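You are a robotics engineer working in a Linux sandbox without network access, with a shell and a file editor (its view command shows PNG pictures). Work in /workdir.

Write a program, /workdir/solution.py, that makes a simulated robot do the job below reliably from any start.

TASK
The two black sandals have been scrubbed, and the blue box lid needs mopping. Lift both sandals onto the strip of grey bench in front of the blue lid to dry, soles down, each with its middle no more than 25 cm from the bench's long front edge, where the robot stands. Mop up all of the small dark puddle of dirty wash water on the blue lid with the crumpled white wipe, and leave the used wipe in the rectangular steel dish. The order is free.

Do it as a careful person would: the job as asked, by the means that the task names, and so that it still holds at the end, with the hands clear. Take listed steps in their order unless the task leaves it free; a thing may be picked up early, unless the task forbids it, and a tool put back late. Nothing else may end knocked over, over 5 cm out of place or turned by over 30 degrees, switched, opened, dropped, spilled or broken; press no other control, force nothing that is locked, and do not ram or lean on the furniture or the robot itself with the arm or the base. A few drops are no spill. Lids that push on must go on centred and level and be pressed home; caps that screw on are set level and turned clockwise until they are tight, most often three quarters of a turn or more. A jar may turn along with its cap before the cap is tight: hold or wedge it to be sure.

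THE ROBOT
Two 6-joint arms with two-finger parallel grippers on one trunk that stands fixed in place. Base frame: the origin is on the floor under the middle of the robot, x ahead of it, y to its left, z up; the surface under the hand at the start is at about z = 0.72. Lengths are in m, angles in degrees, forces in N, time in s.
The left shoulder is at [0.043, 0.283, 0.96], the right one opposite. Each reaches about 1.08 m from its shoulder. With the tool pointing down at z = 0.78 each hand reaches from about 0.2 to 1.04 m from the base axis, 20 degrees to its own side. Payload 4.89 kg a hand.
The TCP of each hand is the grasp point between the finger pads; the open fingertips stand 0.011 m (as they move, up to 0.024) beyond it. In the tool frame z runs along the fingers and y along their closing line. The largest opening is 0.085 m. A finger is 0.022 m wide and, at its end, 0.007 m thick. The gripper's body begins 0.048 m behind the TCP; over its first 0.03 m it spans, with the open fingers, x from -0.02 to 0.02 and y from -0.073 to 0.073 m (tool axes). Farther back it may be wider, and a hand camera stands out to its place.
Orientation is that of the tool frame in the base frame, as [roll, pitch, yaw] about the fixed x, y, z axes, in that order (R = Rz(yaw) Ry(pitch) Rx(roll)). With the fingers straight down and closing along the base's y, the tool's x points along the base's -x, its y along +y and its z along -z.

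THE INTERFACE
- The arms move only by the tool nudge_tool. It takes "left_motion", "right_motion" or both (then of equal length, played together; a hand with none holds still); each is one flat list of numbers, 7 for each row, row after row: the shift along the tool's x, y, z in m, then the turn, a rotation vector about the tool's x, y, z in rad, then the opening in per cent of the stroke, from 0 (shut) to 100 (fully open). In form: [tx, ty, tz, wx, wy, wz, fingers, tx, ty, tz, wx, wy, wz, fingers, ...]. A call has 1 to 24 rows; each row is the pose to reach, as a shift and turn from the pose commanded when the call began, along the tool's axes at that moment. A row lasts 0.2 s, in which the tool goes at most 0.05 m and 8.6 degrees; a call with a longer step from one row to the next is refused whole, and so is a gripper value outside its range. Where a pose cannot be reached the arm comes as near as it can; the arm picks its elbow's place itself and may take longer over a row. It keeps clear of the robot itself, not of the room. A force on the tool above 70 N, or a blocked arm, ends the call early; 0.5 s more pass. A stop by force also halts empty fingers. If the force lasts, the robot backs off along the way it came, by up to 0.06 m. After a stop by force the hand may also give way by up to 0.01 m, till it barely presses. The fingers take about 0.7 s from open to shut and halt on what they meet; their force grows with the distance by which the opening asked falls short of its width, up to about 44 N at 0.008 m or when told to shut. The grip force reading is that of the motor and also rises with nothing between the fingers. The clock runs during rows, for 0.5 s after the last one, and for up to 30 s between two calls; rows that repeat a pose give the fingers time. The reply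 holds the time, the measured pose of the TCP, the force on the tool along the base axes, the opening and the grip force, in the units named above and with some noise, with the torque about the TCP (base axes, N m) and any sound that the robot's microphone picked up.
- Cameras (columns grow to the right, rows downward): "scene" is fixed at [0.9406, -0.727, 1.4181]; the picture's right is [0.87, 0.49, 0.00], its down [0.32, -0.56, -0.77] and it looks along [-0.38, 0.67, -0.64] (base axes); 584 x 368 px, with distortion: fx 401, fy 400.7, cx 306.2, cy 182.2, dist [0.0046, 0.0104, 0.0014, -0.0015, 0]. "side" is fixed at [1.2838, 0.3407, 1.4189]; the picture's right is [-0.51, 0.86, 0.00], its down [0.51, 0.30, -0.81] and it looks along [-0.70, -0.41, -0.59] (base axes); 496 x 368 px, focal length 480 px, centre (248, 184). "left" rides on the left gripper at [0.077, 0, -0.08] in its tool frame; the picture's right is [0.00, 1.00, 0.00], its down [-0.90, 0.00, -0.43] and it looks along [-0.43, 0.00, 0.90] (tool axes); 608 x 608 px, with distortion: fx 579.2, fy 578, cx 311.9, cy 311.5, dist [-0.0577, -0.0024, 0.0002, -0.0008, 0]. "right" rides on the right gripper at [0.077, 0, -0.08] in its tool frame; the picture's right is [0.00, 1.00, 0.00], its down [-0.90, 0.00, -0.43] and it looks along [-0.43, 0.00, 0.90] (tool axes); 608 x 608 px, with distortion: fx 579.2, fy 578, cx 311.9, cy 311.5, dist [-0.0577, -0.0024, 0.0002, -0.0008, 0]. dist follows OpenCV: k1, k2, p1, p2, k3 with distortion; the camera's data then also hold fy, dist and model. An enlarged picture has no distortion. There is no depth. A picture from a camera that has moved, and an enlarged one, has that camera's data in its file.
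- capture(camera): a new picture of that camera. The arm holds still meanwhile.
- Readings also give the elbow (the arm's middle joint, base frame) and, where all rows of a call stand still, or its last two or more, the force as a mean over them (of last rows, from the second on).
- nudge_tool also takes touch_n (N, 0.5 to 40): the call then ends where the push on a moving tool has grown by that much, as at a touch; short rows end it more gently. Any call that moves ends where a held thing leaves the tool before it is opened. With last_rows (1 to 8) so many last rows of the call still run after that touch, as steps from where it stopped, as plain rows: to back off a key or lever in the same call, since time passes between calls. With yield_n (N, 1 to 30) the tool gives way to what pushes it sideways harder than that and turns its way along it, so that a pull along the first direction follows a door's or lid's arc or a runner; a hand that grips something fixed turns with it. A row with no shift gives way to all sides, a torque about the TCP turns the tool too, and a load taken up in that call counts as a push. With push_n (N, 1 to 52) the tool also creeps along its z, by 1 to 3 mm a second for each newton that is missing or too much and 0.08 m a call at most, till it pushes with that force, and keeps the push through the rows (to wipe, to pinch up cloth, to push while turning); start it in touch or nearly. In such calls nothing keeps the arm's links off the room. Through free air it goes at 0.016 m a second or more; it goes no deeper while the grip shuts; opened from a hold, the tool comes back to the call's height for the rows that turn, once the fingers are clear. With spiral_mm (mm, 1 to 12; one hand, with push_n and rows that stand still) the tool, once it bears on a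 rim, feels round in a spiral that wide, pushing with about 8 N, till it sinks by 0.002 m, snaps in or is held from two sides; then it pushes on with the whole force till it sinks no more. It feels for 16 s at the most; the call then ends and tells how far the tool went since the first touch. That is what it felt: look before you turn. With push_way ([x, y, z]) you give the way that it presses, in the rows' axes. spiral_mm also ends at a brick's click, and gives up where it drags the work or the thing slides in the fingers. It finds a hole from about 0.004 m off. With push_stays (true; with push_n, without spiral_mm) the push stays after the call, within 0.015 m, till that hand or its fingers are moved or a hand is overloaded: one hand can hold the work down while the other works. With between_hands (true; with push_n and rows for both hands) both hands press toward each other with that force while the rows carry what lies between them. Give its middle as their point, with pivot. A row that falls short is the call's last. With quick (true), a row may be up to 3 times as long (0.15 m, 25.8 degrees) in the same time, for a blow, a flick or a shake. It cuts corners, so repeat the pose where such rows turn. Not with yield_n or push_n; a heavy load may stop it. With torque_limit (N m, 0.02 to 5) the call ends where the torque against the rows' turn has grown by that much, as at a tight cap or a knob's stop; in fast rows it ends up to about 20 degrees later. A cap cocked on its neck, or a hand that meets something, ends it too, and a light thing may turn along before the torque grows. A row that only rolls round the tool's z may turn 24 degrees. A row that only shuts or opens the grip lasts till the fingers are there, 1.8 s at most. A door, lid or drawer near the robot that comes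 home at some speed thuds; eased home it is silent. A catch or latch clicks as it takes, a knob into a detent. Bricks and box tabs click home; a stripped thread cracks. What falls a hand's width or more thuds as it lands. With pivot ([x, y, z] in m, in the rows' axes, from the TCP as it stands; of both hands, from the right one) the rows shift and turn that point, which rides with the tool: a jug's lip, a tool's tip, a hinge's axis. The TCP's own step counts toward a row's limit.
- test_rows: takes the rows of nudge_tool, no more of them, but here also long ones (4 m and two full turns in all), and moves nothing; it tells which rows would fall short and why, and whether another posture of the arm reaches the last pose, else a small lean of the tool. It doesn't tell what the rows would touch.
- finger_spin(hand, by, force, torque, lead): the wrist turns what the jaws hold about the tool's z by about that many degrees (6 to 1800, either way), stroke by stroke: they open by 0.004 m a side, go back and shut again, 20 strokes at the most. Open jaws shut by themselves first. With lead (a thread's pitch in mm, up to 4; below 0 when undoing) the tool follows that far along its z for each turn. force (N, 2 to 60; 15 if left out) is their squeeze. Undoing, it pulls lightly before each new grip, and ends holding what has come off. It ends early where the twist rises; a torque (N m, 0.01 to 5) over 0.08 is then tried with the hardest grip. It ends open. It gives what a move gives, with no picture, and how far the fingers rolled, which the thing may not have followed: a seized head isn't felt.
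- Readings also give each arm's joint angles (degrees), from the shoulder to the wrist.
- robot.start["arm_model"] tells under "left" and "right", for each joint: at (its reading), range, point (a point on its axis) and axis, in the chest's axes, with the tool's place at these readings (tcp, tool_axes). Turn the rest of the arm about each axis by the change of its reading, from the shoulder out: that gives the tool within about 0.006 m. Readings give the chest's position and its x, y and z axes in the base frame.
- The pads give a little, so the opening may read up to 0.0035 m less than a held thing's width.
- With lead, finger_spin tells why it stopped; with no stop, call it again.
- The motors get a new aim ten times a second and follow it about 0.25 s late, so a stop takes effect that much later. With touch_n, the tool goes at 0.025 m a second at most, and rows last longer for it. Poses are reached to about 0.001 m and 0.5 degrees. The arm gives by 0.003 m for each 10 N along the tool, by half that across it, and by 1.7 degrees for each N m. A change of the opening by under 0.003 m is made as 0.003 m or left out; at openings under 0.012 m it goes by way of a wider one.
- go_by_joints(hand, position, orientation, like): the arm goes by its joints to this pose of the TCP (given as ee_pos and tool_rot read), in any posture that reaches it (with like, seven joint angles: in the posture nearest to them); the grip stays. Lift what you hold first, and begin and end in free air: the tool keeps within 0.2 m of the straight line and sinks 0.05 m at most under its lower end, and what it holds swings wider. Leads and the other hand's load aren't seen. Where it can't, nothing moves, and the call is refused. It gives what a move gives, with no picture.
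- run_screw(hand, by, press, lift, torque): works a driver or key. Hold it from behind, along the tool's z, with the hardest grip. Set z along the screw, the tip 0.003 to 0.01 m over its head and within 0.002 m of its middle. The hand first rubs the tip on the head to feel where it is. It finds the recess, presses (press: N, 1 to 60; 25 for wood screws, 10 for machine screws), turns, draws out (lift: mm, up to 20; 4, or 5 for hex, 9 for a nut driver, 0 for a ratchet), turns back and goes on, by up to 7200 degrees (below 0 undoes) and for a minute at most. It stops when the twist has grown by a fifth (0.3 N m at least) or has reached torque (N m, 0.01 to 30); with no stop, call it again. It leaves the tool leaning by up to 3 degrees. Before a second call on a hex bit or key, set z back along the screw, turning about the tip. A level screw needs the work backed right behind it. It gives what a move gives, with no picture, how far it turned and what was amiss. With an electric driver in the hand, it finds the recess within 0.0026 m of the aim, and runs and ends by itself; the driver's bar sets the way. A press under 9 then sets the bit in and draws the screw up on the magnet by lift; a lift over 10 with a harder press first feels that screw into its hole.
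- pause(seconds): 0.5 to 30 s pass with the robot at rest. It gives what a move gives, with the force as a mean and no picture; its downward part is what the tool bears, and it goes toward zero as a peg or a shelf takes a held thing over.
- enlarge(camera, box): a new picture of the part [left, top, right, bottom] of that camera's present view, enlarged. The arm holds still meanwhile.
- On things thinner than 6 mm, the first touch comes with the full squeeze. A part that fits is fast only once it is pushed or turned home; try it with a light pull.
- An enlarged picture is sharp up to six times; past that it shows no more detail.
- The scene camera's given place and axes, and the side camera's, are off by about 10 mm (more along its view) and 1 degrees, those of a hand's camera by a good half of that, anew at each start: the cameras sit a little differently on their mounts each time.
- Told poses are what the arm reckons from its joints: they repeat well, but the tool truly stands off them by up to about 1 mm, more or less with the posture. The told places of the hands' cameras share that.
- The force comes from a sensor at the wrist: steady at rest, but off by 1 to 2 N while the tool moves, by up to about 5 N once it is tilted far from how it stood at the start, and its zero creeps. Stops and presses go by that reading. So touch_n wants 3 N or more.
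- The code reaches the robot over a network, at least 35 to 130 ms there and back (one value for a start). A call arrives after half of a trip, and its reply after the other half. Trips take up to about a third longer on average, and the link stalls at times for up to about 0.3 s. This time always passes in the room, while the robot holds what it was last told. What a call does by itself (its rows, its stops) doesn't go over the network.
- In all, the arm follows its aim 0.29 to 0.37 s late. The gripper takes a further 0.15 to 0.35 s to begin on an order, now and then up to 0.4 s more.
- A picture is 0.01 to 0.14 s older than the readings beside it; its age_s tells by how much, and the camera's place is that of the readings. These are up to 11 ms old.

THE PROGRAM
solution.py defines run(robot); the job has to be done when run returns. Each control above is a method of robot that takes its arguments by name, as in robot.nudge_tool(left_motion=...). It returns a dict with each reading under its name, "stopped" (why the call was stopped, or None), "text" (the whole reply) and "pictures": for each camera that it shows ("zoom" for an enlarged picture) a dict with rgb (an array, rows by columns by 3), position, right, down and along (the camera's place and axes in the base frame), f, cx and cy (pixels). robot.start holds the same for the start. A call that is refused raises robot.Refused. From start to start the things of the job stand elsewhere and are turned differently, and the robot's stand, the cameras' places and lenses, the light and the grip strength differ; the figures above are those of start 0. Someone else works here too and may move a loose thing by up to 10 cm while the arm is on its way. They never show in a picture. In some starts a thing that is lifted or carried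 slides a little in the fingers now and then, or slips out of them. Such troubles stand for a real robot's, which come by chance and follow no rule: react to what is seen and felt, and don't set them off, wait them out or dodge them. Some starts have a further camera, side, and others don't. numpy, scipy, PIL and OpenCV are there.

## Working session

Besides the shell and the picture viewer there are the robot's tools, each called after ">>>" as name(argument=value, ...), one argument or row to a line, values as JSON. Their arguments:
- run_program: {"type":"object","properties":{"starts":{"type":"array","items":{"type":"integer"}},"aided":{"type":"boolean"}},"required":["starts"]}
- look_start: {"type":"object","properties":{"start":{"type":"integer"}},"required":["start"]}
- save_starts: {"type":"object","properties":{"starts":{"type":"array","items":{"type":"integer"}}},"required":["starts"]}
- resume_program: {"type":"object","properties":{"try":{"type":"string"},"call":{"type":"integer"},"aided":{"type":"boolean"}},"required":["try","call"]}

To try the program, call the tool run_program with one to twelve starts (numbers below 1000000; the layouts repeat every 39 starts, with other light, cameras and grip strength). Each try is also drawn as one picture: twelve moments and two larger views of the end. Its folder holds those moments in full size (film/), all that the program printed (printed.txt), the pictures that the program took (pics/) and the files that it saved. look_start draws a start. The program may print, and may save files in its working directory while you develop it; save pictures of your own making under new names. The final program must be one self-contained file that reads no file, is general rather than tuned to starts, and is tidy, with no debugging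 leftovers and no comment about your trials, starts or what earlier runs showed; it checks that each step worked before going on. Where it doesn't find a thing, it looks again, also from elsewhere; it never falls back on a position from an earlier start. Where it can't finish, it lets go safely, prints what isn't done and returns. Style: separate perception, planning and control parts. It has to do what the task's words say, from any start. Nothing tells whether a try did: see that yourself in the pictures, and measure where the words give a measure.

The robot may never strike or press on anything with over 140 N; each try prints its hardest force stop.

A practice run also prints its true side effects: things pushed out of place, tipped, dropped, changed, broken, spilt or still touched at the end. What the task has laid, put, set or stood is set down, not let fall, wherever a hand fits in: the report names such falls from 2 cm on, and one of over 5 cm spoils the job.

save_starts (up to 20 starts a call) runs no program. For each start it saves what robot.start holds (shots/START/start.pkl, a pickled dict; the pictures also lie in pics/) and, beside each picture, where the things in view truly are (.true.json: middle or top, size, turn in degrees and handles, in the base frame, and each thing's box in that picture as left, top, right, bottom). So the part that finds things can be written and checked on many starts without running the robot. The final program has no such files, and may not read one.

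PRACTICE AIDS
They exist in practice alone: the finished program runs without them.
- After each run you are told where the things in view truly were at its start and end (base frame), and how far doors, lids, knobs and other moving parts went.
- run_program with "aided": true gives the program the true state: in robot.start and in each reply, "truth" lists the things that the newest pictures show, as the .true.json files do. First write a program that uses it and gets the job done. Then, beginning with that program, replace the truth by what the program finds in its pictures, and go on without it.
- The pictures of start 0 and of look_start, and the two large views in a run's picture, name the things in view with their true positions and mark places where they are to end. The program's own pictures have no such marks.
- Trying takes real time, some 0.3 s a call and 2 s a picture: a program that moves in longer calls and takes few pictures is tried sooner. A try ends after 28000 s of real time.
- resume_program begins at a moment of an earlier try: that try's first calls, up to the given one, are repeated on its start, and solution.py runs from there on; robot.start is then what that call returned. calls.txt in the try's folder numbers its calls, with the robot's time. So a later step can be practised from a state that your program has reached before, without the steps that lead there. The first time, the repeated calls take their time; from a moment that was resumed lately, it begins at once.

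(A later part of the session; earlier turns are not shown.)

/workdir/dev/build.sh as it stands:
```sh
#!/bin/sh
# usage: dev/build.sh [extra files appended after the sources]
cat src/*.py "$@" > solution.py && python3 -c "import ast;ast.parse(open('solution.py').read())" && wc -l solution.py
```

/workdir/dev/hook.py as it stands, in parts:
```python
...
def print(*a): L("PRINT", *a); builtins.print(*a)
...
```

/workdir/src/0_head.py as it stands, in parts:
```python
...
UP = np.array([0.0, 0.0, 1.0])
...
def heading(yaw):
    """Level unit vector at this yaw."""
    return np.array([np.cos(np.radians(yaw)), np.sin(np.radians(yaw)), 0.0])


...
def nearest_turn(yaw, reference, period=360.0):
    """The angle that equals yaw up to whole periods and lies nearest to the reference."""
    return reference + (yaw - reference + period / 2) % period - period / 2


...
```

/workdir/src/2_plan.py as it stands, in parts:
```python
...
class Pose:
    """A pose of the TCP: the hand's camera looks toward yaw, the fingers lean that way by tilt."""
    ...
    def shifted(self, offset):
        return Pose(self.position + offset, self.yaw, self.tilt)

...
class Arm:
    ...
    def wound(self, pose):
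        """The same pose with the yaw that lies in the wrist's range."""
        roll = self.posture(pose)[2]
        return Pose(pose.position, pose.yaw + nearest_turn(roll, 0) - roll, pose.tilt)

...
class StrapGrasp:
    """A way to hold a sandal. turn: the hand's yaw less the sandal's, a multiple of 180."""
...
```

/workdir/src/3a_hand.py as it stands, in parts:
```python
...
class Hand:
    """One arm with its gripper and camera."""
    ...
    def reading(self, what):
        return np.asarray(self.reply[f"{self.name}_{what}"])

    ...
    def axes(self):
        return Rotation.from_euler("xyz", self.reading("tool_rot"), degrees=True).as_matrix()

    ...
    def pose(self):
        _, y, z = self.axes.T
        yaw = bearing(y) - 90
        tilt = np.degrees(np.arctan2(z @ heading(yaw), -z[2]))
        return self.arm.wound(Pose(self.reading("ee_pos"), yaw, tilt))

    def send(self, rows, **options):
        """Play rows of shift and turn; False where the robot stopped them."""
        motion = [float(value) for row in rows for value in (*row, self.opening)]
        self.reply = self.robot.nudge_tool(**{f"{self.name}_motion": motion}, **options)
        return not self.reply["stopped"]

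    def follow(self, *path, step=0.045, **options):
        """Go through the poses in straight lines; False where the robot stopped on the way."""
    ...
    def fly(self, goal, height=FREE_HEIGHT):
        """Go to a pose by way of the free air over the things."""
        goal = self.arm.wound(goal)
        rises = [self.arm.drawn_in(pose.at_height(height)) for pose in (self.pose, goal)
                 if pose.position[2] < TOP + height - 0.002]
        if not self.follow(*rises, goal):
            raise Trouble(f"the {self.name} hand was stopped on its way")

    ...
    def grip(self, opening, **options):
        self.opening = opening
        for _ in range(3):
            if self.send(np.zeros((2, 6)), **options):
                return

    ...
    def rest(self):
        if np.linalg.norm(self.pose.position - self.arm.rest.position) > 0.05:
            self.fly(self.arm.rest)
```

```bash
cd /workdir && cat > dev/x2.py <<'E'


import builtins
_log=open('log.txt','w')
def run(robot):
    H=Hand(robot,'left');Hand(robot,'right').rest();name='black right sandal'
    def T():return [t for t in H.reply['truth'] if t['name']==name][0]
    def S():t=T();return np.r_[t['centre'][:2],t['yaw'],1]
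    def F():return H.reading('wrist_force')
    def still():H.send(np.zeros((3,6)));return F()[2]
    def tf():t=T();return 't%d f%d'%(t['tilt'],1000*(t['foot_top_z'][0]-.72))
    o=np.array([t for t in robot.start['truth'] if t['name']=='bench front'][0]['top'][:2])
    spots=[np.r_[o+[.07,.16],140,1],np.r_[o+[.07,.06],120,1]]
    if abs(robot.start['left_ee_pos'][0]-.636)<1e-3:
        trials=[(-.055,0,.008,0),(-.052,0,.012,0),(-.053,0,.018,0),(-.052,0,.009,15),(-.049,0,.010,25),(-.046,0,.011,35),(-.043,0,.012,45),(-.046,0,.016,35),(-.066,0,.009,-15),(-.04,0,.012,55),(-.04,0,.018,45)]
    else:
        trials=[(-.033,0,.033,0),(-.033,.002,.033,0),(-.033,-.002,.033,0),(-.033,0,.033,20),(-.033,0,.036,0),(-.03,0,.033,30)]
    for i,(x,y,h,tilt) in enumerate(trials):
        heel=h<.02
        for _ in range(2):
            s=S();g=StrapGrasp('left',H.arm.wound(Pose(H.pose.position,s[2])).yaw-s[2],tilt);tip=(x,y,h);p=g.pose(s,tip)
            back=-p.axes[:,2] if heel and tilt>0 else UP
            H.fly(p.shifted(back*(.095-h)/back[2]),.1)
        f0=still();out='%d %d %d %d |'%(x*1e3,y*1e3,h*1e3,tilt)
        def loc(s):return F()@np.array([heading(s[2]),heading(s[2]+90),UP]).T
        def prof(poses):
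            r='';s0=S()
            for q in poses:
                H.aim=getattr(H,'aim',None) or H.pose;a=H.aim
                ok=H.send([np.r_[(q.position-a.position)@a.axes,Rotation.from_matrix(a.axes.T@q.axes).as_rotvec()]]);H.aim=q if ok else None
                f=loc(s0);r+=' %d:%d,%d,%d%s'%(1000*(H.pose.position[2]-.731),*f,'' if ok else '!')
            H.aim=None
            return r+' moved %s %d'%((1e3*(S()-s0)[:2]).round(),S()[2]-s0[2])
        if heel:H.follow(p,step=.01);out+=' F%s'%F().round()
        else:H.follow(g.pose(s,(x,y,.06)));out+=prof([g.pose(s,(x,y,z)) for z in np.linspace(.052,h,6)])
        H.grip(0);out+=' F%d'%F()[2]
        z0=H.pose.position[2];H.follow(p.shifted(UP*.033),step=.01);out+=' w%d/%d | %s'%(H.width*1e3,H.reading('finger_force'),tf())
        goal=spots[i%2].copy();goal[2]=nearest_turn(goal[2],s[2]);q=g.pose(goal,tip)
        H.follow(q.shifted(UP*.033),step=.025);H.send(np.zeros((10,6)));out+=' | %s T%s'%(tf(),H.reading('ft_torque'))
        H.follow(q.shifted(UP*.003),step=.008);H.grip(100)
        if heel:H.follow(q.shifted((-q.axes[:,2] if tilt>0 else UP)*.05),step=.02)
        else:
            end=(-.06,0,.006) if tilt<10 else (-.05,0,.009)
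            out+='\n    rel %s %d'%((1e3*(S()-goal)[:2]).round(),nearest_turn(S()[2]-goal[2],0))+prof([g.pose(goal,t) for t in np.linspace(tip,end,9)[1:]]);H.follow(g.pose(goal,(-.074,0,.01)),step=.006)
        H.follow(H.pose.shifted(UP*.06),step=.02);builtins.print(out,tf(),file=_log,flush=True)
        if T()['tilt']>20:break
E
dev/build.sh dev/x2.py
```

```text
1115 solution.py
```

>>> run_program(
  starts=[3,8],
  aided=true,
)

```text
start 3: the program ran to its end; ended at 236 s after 133 calls; force stops 0; side effects: none; picture: runs/022_start3/film.png
truly, at the start (base frame, m): black right sandal middle [0.766, 0.309, 0.76], turned 136.0 degrees; bench front top [0.428, 0.22, 0.72], turned -90.0 degrees; black left sandal middle [0.98, -0.052, 0.76], turned 128.0 degrees; white wipe middle [0.809, -0.285, 0.731], its own corners [[0.805, -0.205, 0.727], [0.737, -0.35, 0.722], [0.851, -0.383, 0.72], [0.83, -0.211, 0.725]], 61% lying open; steel dish for used swabs middle [0.515, -0.15, 0.729], turned -150.0 degrees; pale blue toothbrush middle [0.77, 0.5, 0.727], turned 0.0 degrees; yellow hand brush middle [0.49, 0.6, 0.732], turned -90.0 degrees; cotton swab middle [0.918, 0.439, 0.747], turned -74.0 degrees; cotton swab middle [0.915, 0.445, 0.743], turned -99.0 degrees; cotton swab middle [0.917, 0.434, 0.741], turned -66.0 degrees; cotton swab middle [0.92, 0.444, 0.743], turned -99.0 degrees; cotton swab middle [0.921, 0.436, 0.741], turned -66.0 degrees; cotton swab middle [0.917, 0.449, 0.738], turned -112.0 degrees; cotton swab middle [0.926, 0.447, 0.746], turned -99.0 degrees; cotton swab middle [0.921, 0.43, 0.735], turned -51.0 degrees; cotton swab middle [0.925, 0.44, 0.741], turned -66.0 degrees
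truly, at the end (base frame, m): black right sandal middle [0.488, 0.388, 0.76], turned 141.0 degrees; bench front top [0.428, 0.22, 0.72], turned -90.0 degrees; black left sandal middle [0.98, -0.052, 0.76], turned 128.0 degrees; white wipe middle [0.809, -0.285, 0.731], its own corners [[0.805, -0.205, 0.727], [0.737, -0.35, 0.722], [0.851, -0.383, 0.72], [0.83, -0.211, 0.725]], 61% lying open; steel dish for used swabs middle [0.515, -0.15, 0.729], turned -150.0 degrees; yellow hand brush middle [0.49, 0.6, 0.732], turned -90.0 degrees; pale blue toothbrush middle [0.77, 0.5, 0.727], turned 0.0 degrees; cream brush cup middle [0.66, -0.52, 0.768], turned -90.0 degrees; cotton swab middle [0.917, 0.434, 0.74], turned -66.0 degrees; cotton swab middle [0.918, 0.439, 0.747], turned -74.0 degrees; cotton swab middle [0.915, 0.445, 0.743], turned -99.0 degrees; cotton swab middle [0.921, 0.43, 0.735], turned -51.0 degrees; cotton swab middle [0.921, 0.436, 0.741], turned -66.0 degrees; cotton swab middle [0.92, 0.444, 0.743], turned -99.0 degrees; cotton swab middle [0.917, 0.449, 0.738], turned -112.0 degrees; cotton swab middle [0.925, 0.432, 0.734], turned -50.0 degrees
truly, parts that move: steel pump dish slides from 0 (shut) to 6 (open) mm: -0 at the start, -0 to -0 on the way, -0 at the end

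start 8: the program ran to its end; ended at 201 s after 157 calls; force stops 3, the hardest at 72 N; side effects: none; picture: runs/022_start8/film.png
truly, at the start (base frame, m): black right sandal middle [0.716, 0.259, 0.76], turned 136.0 degrees; bench front top [0.378, 0.17, 0.72], turned -90.0 degrees; black left sandal middle [0.813, -0.058, 0.76], turned -6.0 degrees; white wipe middle [0.759, -0.335, 0.731], its own corners [[0.755, -0.255, 0.727], [0.687, -0.401, 0.722], [0.801, -0.433, 0.72], [0.78, -0.261, 0.725]], 62% lying open; steel dish for used swabs middle [0.655, -0.254, 0.729], turned 173.0 degrees; cream brush cup middle [0.61, -0.57, 0.768], turned -90.0 degrees; pale blue toothbrush middle [0.72, 0.45, 0.727], turned 0.0 degrees; sponge middle [0.75, -0.61, 0.736]; steel pump dish middle [0.93, 0.242, 0.815], slid to -0.0 (shut 0.0, open 0.006); steel pump collar middle [0.93, 0.242, 0.768], turned -81.0 degrees; cotton swab middle [0.868, 0.389, 0.747], turned -74.0 degrees; cotton swab middle [0.865, 0.395, 0.743], turned -99.0 degrees; cotton swab middle [0.867, 0.384, 0.741], turned -66.0 degrees; cotton swab middle [0.87, 0.394, 0.743], turned -99.0 degrees; cotton swab middle [0.871, 0.386, 0.741], turned -66.0 degrees; cotton swab middle [0.871, 0.38, 0.735], turned -51.0 degrees
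truly, at the end (base frame, m): black right sandal middle [0.448, 0.231, 0.76], turned 120.0 degrees; bench front top [0.378, 0.17, 0.72], turned -90.0 degrees; black left sandal middle [0.813, -0.058, 0.76], turned -6.0 degrees; white wipe middle [0.759, -0.335, 0.731], its own corners [[0.755, -0.255, 0.727], [0.687, -0.401, 0.722], [0.801, -0.433, 0.72], [0.78, -0.261, 0.725]], 62% lying open; steel dish for used swabs middle [0.655, -0.254, 0.729], turned 173.0 degrees; cream brush cup middle [0.61, -0.57, 0.768], turned -90.0 degrees; yellow hand brush middle [0.44, 0.55, 0.732], turned -90.0 degrees; pale blue toothbrush middle [0.72, 0.45, 0.727], turned 0.0 degrees; white bowl middle [0.918, 0.13, 0.75], turned -90.0 degrees; cotton swab middle [0.867, 0.384, 0.74], turned -66.0 degrees; cotton swab middle [0.871, 0.38, 0.735], turned -51.0 degrees; cotton swab middle [0.868, 0.389, 0.747], turned -74.0 degrees; cotton swab middle [0.865, 0.395, 0.743], turned -99.0 degrees; cotton swab middle [0.871, 0.386, 0.741], turned -66.0 degrees; steel pump collar middle [0.93, 0.242, 0.768], turned -81.0 degrees; steel pump dish middle [0.93, 0.242, 0.815], slid to -0.0 (shut 0.0, open 0.006)
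truly, parts that move: steel pump dish slides from 0 (shut) to 6 (open) mm: -0 at the start, -0 to -0 on the way, -0 at the end
```

```bash
cd /workdir; for k in 3 8; do echo == $k; cat runs/022_start$k/log.txt; done
```

```text
== 3
-55 0 8 0 | F[2. 0. 2.] F5 w60/26 | t0 f29 | t0 f31 T[-0.15 -0.03  0.01] t0 f0
-52 0 12 0 | F[-4. -1. 13.] F15 w59/26 | t1 f24 | t1 f26 T[-0.27  0.05 -0.01] t0 f0
-53 0 18 0 | F[2. 1. 2.] F8 w60/24 | t1 f28 | t1 f30 T[-0.16 -0.12  0.  ] t0 f0
-52 0 9 15 | F[1. 2. 2.] F8 w60/27 | t1 f27 | t1 f29 T[-0.35 -0.06  0.02] t0 f0
-49 0 10 25 | F[0. 2. 3.] F7 w60/27 | t0 f26 | t0 f29 T[-0.35 -0.21  0.04] t0 f0
-46 0 11 35 | F[1. 1. 4.] F8 w61/24 | t1 f26 | t0 f28 T[-0.5  -0.13  0.07] t0 f0
-43 0 12 45 | F[1. 1. 2.] F7 w60/26 | t3 f20 | t3 f21 T[-0.43 -0.26  0.11] t0 f0
-46 0 16 35 | F[1. 2. 4.] F5 w60/27 | t0 f29 | t0 f30 T[-0.41 -0.13  0.  ] t0 f0
-66 0 9 -15 | F[-5.  2. 20.] F24 w60/25 | t4 f-3 | t4 f5 T[ 0.04  0.04 -0.03] t0 f0
-40 0 12 55 | F[ 2. -1.  7.] F2 w60/24 | t4 f24 | t2 f30 T[-0.4  -0.14  0.08] t0 f0
-40 0 18 45 | F[1. 1. 3.] F5 w60/26 | t0 f29 | t5 f17 T[-0.34 -0.2   0.07] t0 f0
== 8
-33 0 33 0 | 54:0,0,4 51:1,0,6 48:0,-2,5 44:0,-1,6 40:0,-1,7 37:0,0,7 moved [-1.  0.] -1 F9 w67/28 | t9 f-3 | t9 f2 T[-0.03 -0.1  -0.02]
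    rel [-3.  1.] 0 30:1,1,13 24:3,1,9 21:3,0,7 19:4,1,6 16:10,4,22 13:8,7,19 11:12,9,26 9:15,9,32 moved [ 11. -11.] 0 t14 f-3
-33 2 33 0 | 52:0,0,-1 48:0,0,-1 44:0,0,0 41:0,0,0 39:1,2,7 36:2,2,11 moved [0. 1.] 0 F7 w66/25 | t2 f21 | t1 f25 T[-0.18 -0.11  0.01]
    rel [-14.  10.] -2 29:0,0,0 25:0,0,0 22:0,0,0 20:2,0,2 18:7,2,12 15:3,2,8 14:12,3,15 12:2,0,18 moved [14. -6.] 0 t0 f0
-33 -2 33 0 | 54:1,2,5 50:1,4,8 47:1,4,7 43:-1,4,7 40:1,4,10 36:0,2,8 moved [2. 2.] 1 F12 w68/25 | t0 f27 | t1 f-2 T[-0.11 -0.24 -0.2 ]
    rel [14.  4.] 0 46:9,-4,45 40:14,-11,37 35:0,-15,15 21:2,-1,5 19:8,5,17 16:6,1,11 14:7,4,14 11:4,2,8 moved [ -4. -17.] -3 t15 f-4
-33 0 33 20 | 51:0,0,0 47:0,0,0 43:0,-1,0 40:0,0,0 36:0,0,0 33:0,-1,0 moved [ 0. -1.] 0 F7 w67/24 | t0 f28 | t0 f28 T[-0.19 -0.13  0.  ]
    rel [-7.  7.] -1 31:1,0,6 27:2,-1,2 24:1,2,7 19:0,0,0 16:0,0,0 13:1,0,0 10:0,0,1 7:0,0,1 moved [3. 0.] 1 t0 f0
-33 0 36 0 | 53:1,0,5 51:1,0,6 48:0,0,4 45:0,-1,7 42:0,-2,7 38:0,-2,5 moved [-2. -1.] -1 F11 w68/26 | t0 f24 | t0 f28 T[-0.13 -0.16 -0.01]
    rel [-3. -2.] 0 33:4,3,14 28:4,3,13 24:4,1,5 20:4,1,7 15:4,3,10 12:5,3,11 10:5,4,13 7:7,3,19 moved [10. -9.] 0 t15 f-3
-30 0 33 30 | 53:0,-1,8 47:0,-1,5 44:0,0,8 41:0,-1,5 37:0,0,5 33:0,0,7 moved [ 0. -1.] -1 F9 w67/26 | t0 f27 | t1 f29 T[-0.24 -0.07  0.03]
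    rel [-2.  3.] 0 30:1,1,7 27:2,0,8 23:4,0,5 20:2,1,5 17:1,0,6 13:3,0,4 9:1,0,1 6:0,-1,0 moved [ 1. -2.] 0 t0 f0
```

```bash
cd /workdir && ls -la src dev && cat src/0_head.py src/1a_view.py
```

```text
dev:
total 148
drwxr-xr-x 2 agent agent 4096 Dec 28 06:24 .
drwxr-xr-x 9 agent agent 4096 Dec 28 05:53 ..
-rw-r--r-- 1 agent agent 2235 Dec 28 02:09 base.py
-rwxr-xr-x 1 agent agent  191 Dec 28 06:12 build.sh
-rw-r--r-- 1 agent agent 2260 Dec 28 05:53 c1.py
-rw-r--r-- 1 agent agent  832 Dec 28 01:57 e1.py
-rw-r--r-- 1 agent agent 1309 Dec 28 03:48 e10.py
-rw-r--r-- 1 agent agent  911 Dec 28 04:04 e11.py
-rw-r--r-- 1 agent agent  897 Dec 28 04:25 e12.py
-rw-r--r-- 1 agent agent 2030 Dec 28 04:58 e13.py
-rw-r--r-- 1 agent agent 2207 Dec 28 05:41 e14.py
-rw-r--r-- 1 agent agent  969 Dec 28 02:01 e2.py
-rw-r--r-- 1 agent agent 2090 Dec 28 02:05 e3.py
-rw-r--r-- 1 agent agent 1679 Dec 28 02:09 e4.py
-rw-r--r-- 1 agent agent 2572 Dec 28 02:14 e5.py
-rw-r--r-- 1 agent agent 2467 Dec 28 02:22 e6.py
-rw-r--r-- 1 agent agent 2399 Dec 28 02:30 e7.py
-rw-r--r-- 1 agent agent 1027 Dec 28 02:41 e8.py
-rw-r--r-- 1 agent agent 1021 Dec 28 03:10 e9.py
-rw-r--r-- 1 agent agent 3960 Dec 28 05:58 fit2.py
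-rw-r--r-- 1 agent agent 3314 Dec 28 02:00 fitshape.py
-rw-r--r-- 1 agent agent 3394 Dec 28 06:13 hook.py
-rw-r--r-- 1 agent agent  410 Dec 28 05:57 lib.py
-rw-r--r-- 1 agent agent  873 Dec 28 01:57 mont.py
-rw-r--r-- 1 agent agent 1594 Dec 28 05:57 mounts.pkl
-rw-r--r-- 1 agent agent 1887 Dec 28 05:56 per0.py
-rw-r--r-- 1 agent agent 1749 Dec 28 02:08 reach.py
-rw-r--r-- 1 agent agent  363 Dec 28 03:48 showmop.py
-rw-r--r-- 1 agent agent  344 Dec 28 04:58 showmop2.py
-rw-r--r-- 1 agent agent  573 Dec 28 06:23 sum6.py
-rw-r--r-- 1 agent agent  999 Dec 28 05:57 t1.py
-rw-r--r-- 1 agent agent 1415 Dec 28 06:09 t2.py
-rw-r--r-- 1 agent agent 1219 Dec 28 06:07 t3.py
-rw-r--r-- 1 agent agent 1469 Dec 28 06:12 t4.py
-rw-r--r-- 1 agent agent  564 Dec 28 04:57 wetq.py
-rw-r--r-- 1 agent agent  325 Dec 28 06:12 x1.py
-rw-r--r-- 1 agent agent 3032 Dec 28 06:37 x2.py

src:
total 76
drwxr-xr-x 2 agent agent  4096 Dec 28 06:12 .
drwxr-xr-x 9 agent agent  4096 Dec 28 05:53 ..
-rw-r--r-- 1 agent agent  1408 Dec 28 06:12 0_head.py
-rw-r--r-- 1 agent agent  8855 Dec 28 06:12 1a_view.py
-rw-r--r-- 1 agent agent 14700 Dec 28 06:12 1b_things.py
-rw-r--r-- 1 agent agent 10082 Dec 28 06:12 2_plan.py
-rw-r--r-- 1 agent agent  3815 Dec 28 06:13 3a_hand.py
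-rw-r--r-- 1 agent agent  5100 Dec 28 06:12 3b_scene.py
-rw-r--r-- 1 agent agent  4306 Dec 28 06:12 3c_sandals.py
-rw-r--r-- 1 agent agent   150 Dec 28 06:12 9_run.py
"""Set two sandals on the bench strip, mop the puddle on the lid, leave the wipe in the dish.

Lengths are in m, angles in degrees, forces in N. A flat pose is (x, y, yaw) on the bench.
"""

import itertools
import math
from dataclasses import dataclass

import cv2
import numpy as np
from scipy import ndimage, signal
from scipy.interpolate import PchipInterpolator
from scipy.optimize import least_squares
from scipy.spatial.transform import Rotation

TOP = 0.72                      # height of the bench and of the lid
UP = np.array([0.0, 0.0, 1.0])
SIDES = {"left": 1, "right": -1}


def heading(yaw):
    """Level unit vector at this yaw."""
    return np.array([np.cos(np.radians(yaw)), np.sin(np.radians(yaw)), 0.0])


def bearing(vector):
    return np.degrees(np.arctan2(vector[1], vector[0]))


def apart(one, other):
    """Level distance between two places."""
    return np.hypot(one[0] - other[0], one[1] - other[1])


def nearest_turn(yaw, reference, period=360.0):
    """The angle that equals yaw up to whole periods and lies nearest to the reference."""
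    return reference + (yaw - reference + period / 2) % period - period / 2


def placed(points, pose):
    """Base-frame places of a thing's own points (z over the bench) when it lies at a flat pose."""
    axes = np.array([heading(pose[2]), heading(pose[2] + 90), UP])
    return np.asarray(points) @ axes + [pose[0], pose[1], TOP]


# ------------------------------------------------------------------------------------------------
# Perception
# ------------------------------------------------------------------------------------------------

@dataclass
class Grid:
    """A raster on the bench: rows run along x, columns along y."""
    low: np.ndarray
    shape: tuple
    cell: float

    @classmethod
    def around(cls, centre, half_size, cell):
        half = np.round(np.broadcast_to(half_size, 2) / cell).astype(int)
        return cls(np.asarray(centre[:2]) - half * cell, tuple(2 * half + 1), cell)

    def points(self, height=0.0):
        xy = self.place(np.stack(np.indices(self.shape), -1))
        return np.dstack([xy, np.full(self.shape, TOP + height)])

    def place(self, index):
        return self.low + np.asarray(index) * self.cell

    def index(self, points):
        return (np.asarray(points)[..., :2] - self.low) / self.cell

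    def sample(self, raster, points):
        index = np.moveaxis(self.index(points), -1, 0)
        return ndimage.map_coordinates(raster, index, order=1, mode="nearest")

    def fill(self, outline, margin=0.0):
        mask = np.zeros(self.shape, np.uint8)
        cv2.fillPoly(mask, [np.round(self.index(outline)[:, ::-1]).astype(np.int32)], 1)
        return (cv2.dilate(mask, self.disc(margin)) if margin else mask) > 0

    def disc(self, radius):
        size = 2 * max(1, round(radius / self.cell)) + 1
        return cv2.getStructuringElement(cv2.MORPH_ELLIPSE, (size, size))


WORKSPACE = Grid.around((0.68, -0.02), (0.56, 0.78), 0.004)
PUDDLE_DEPTH = 0.0005
MOUNT_SPREAD = np.repeat([0.006, 0.008], 3)     # how far a camera may sit off its told place: m, rad


class View:
    """A picture of a hand's camera. mount: that camera's shift and turn from its told place."""

    def __init__(self, picture, mount):
        self.rgb = picture["rgb"].astype(np.float32)
        self.picture = picture
        self.mount = mount
        self.told_axes = np.c_[picture["right"], picture["down"], picture["along"]]

    def frame(self, mount=None):
        mount = self.mount if mount is None else mount
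        return (self.picture["position"] + self.told_axes @ mount[:3],
                self.told_axes @ Rotation.from_rotvec(mount[3:]).as_matrix())

    def project(self, points, mount=None):
        origin, axes = self.frame(mount)
        local = (points - origin) @ axes
        depth = np.maximum(local[..., 2], 1e-3)
        x, y = np.clip(local[..., 0] / depth, -1, 1), np.clip(local[..., 1] / depth, -1, 1)
        lens = self.picture
        k1, k2, p1, p2, k3 = lens.get("dist", np.zeros(5))
        r2 = x * x + y * y
        radial = 1 + r2 * (k1 + r2 * (k2 + r2 * k3))
        u = x * radial + 2 * p1 * x * y + p2 * (r2 + 2 * x * x)
        v = y * radial + 2 * p2 * x * y + p1 * (r2 + 2 * y * y)
        return np.stack([lens["f"] * u + lens["cx"], lens.get("fy", lens["f"]) * v + lens["cy"]], -1)

    def shows(self, pixels):
        """Which pixels lie in the picture and clear of the open fingers in its lower corners."""
        u, v = pixels[..., 0] / self.rgb.shape[1], pixels[..., 1] / self.rgb.shape[0]
        inside = (abs(u - 0.5) < 0.495) & (abs(v - 0.5) < 0.495)
        return inside & ~((v > 0.63) & (abs(u - 0.513) > 0.21))

    def colours(self, pixels, blur=0.7):
        pixels = pixels.astype(np.float32)
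        smooth = cv2.GaussianBlur(self.rgb, (0, 0), blur)
        return cv2.remap(smooth, pixels[..., 0], pixels[..., 1], cv2.INTER_LINEAR,
                         borderMode=cv2.BORDER_REPLICATE) + 1.0

    def field(self, cell=0.004):
        """A grid that covers what the picture shows of the bench."""
        origin, axes = self.frame()
        distance = (TOP - origin[2]) / axes[2, 2]
        return Grid.around(origin + distance * axes[:, 2], 0.05 + 0.7 * distance, cell)

    def flatten(self, grid, height=0.0):
        """The picture laid out on the grid at this height, and the cells that it shows."""
        pixels = self.project(grid.points(height))
        pixels_a_cell = grid.cell * self.picture["f"] / (self.frame()[0][2] - TOP)
        return self.colours(pixels, max(0.7, 0.35 * pixels_a_cell)), self.shows(pixels)


def blobs(mask):
    """The connected parts of a mask, largest first."""
    labels, _ = ndimage.label(mask)
    sizes = np.bincount(labels.ravel())[1:]
    return (labels == label + 1 for label in np.argsort(-sizes))


def morph(mask, operation, kernel):
    return cv2.morphologyEx(mask.astype(np.uint8), operation, kernel) > 0


def is_blue(image):
    red, green, blue = np.moveaxis(image, -1, 0)
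    return (blue > 1.7 * red) & (blue > 1.3 * green) & (blue - red > 45)


def find_lid(views):
    """The corners of the blue lid, or None."""
    blue = np.zeros(WORKSPACE.shape, bool)
    for view in views:
        image, shown = view.flatten(WORKSPACE)
        blue |= is_blue(image) & shown
    lid = next(blobs(morph(blue, cv2.MORPH_OPEN, WORKSPACE.disc(0.008))), None)
    if lid is None or lid.sum() * WORKSPACE.cell ** 2 < 0.04:
        return None
    return WORKSPACE.place(cv2.boxPoints(cv2.minAreaRect(np.argwhere(lid).astype(np.float32))))


def puddle_likeness(image, shown):
    """0 to 1: dirty water takes more of the lid's blue than of its green, and is not black."""
    lid = is_blue(image) & shown
    if lid.sum() < 50:
        return np.zeros(shown.shape)
    red, green, blue = np.moveaxis(image / np.median(image[lid], axis=0), -1, 0)
    tinted = np.clip((0.93 - blue / green) / 0.12, 0, 1)
    dimmed = np.clip((0.85 - blue) / 0.15, 0, 1)
    teal = np.clip((green / red - 0.58) / 0.1, 0, 1)
    return tinted * dimmed * teal * shown


def find_puddle(views, lid):
    """The puddle's middle, or None."""
    grid = Grid.around(lid.mean(axis=0), np.ptp(lid, axis=0) / 2, 0.002)
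    total, count = np.zeros(grid.shape), np.zeros(grid.shape)
    for view in views:
        image, shown = view.flatten(grid)
        total += puddle_likeness(image, shown)
        count += shown
    likeness = cv2.GaussianBlur(total / np.maximum(count, 1) * grid.fill(lid), (0, 0), 0.008 / grid.cell)
    if likeness.max() < 0.4:
        return None
    peak = np.unravel_index(likeness.argmax(), grid.shape)
    blob = next(part for part in blobs(likeness > 0.5 * likeness.max()) if part[peak])
    return grid.place(np.argwhere(blob).mean(axis=0))


def puddle_outline(view, near):
    """Base-frame points round the puddle's edge as this view places it, or None."""
    grid = Grid.around(near, 0.065, 0.0005)
    image, shown = view.flatten(grid)
    core = morph(puddle_likeness(image, shown) > 0.5, cv2.MORPH_OPEN, grid.disc(0.003))
    core = next(blobs(core), None)
    if core is None or core.sum() * grid.cell ** 2 < 3e-4:
        return None
    blueness = cv2.GaussianBlur(image[..., 2] - image[..., 1], (0, 0), 1.0)
    ring = morph(core, cv2.MORPH_DILATE, grid.disc(0.006))
    level = (np.median(blueness[core]) + np.median(blueness[ring & ~core])) / 2
    puddle = next(blobs(ring & (blueness < level)))
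    edge = max(cv2.findContours(puddle.astype(np.uint8), cv2.RETR_EXTERNAL, cv2.CHAIN_APPROX_NONE)[0],
               key=len)[::4, 0, ::-1]
    if not shown[tuple(edge.T)].all():
        return None
    return np.c_[grid.place(edge), np.full(len(edge), TOP)]


def fit_mount(views, near):
    """The camera's mount that makes its views of the puddle agree, or None where they don't."""
    seen = [(view, edge) for view in views if (edge := puddle_outline(view, near)) is not None]
    if len(seen) < 4:
        return None
    rays = [(edge - view.frame()[0]) @ view.frame()[1] for view, edge in seen]

    def shape_terms(offsets):
        angles = np.arctan2(offsets[:, 1], offsets[:, 0])[:, None] * np.arange(1, 10)
        return np.c_[np.ones(len(angles)), np.cos(angles), np.sin(angles)]

    def edge_points(mount):
        points = []
        for (view, _), ray in zip(seen, rays):
            origin, axes = view.frame(mount)
            ray = ray @ axes.T
            points.append((origin + ray * (TOP + PUDDLE_DEPTH - origin[2]) / ray[:, 2:])[:, :2])
        return points

    def scatter(mount):
        middles = np.array([points.mean(axis=0) for points in edge_points(mount)])
        return np.r_[(middles - middles.mean(axis=0)).ravel() / 0.001, mount / MOUNT_SPREAD]

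    rough = least_squares(scatter, np.zeros(6), x_scale=0.01).x
    middle = np.vstack(edge_points(rough)).mean(axis=0)

    def misfit(values):
        offsets = np.vstack(edge_points(values[:6])) - middle
        radial = np.hypot(*offsets.T) - shape_terms(offsets) @ values[6:]
        return np.r_[radial / 0.0004, values[:6] / MOUNT_SPREAD]

    start = np.r_[rough, 0.02, np.zeros(18)]
    fit = least_squares(misfit, start, x_scale=0.01, loss="cauchy")
    return fit.x[:6] if np.median(abs(fit.fun)) < 2 else None
```

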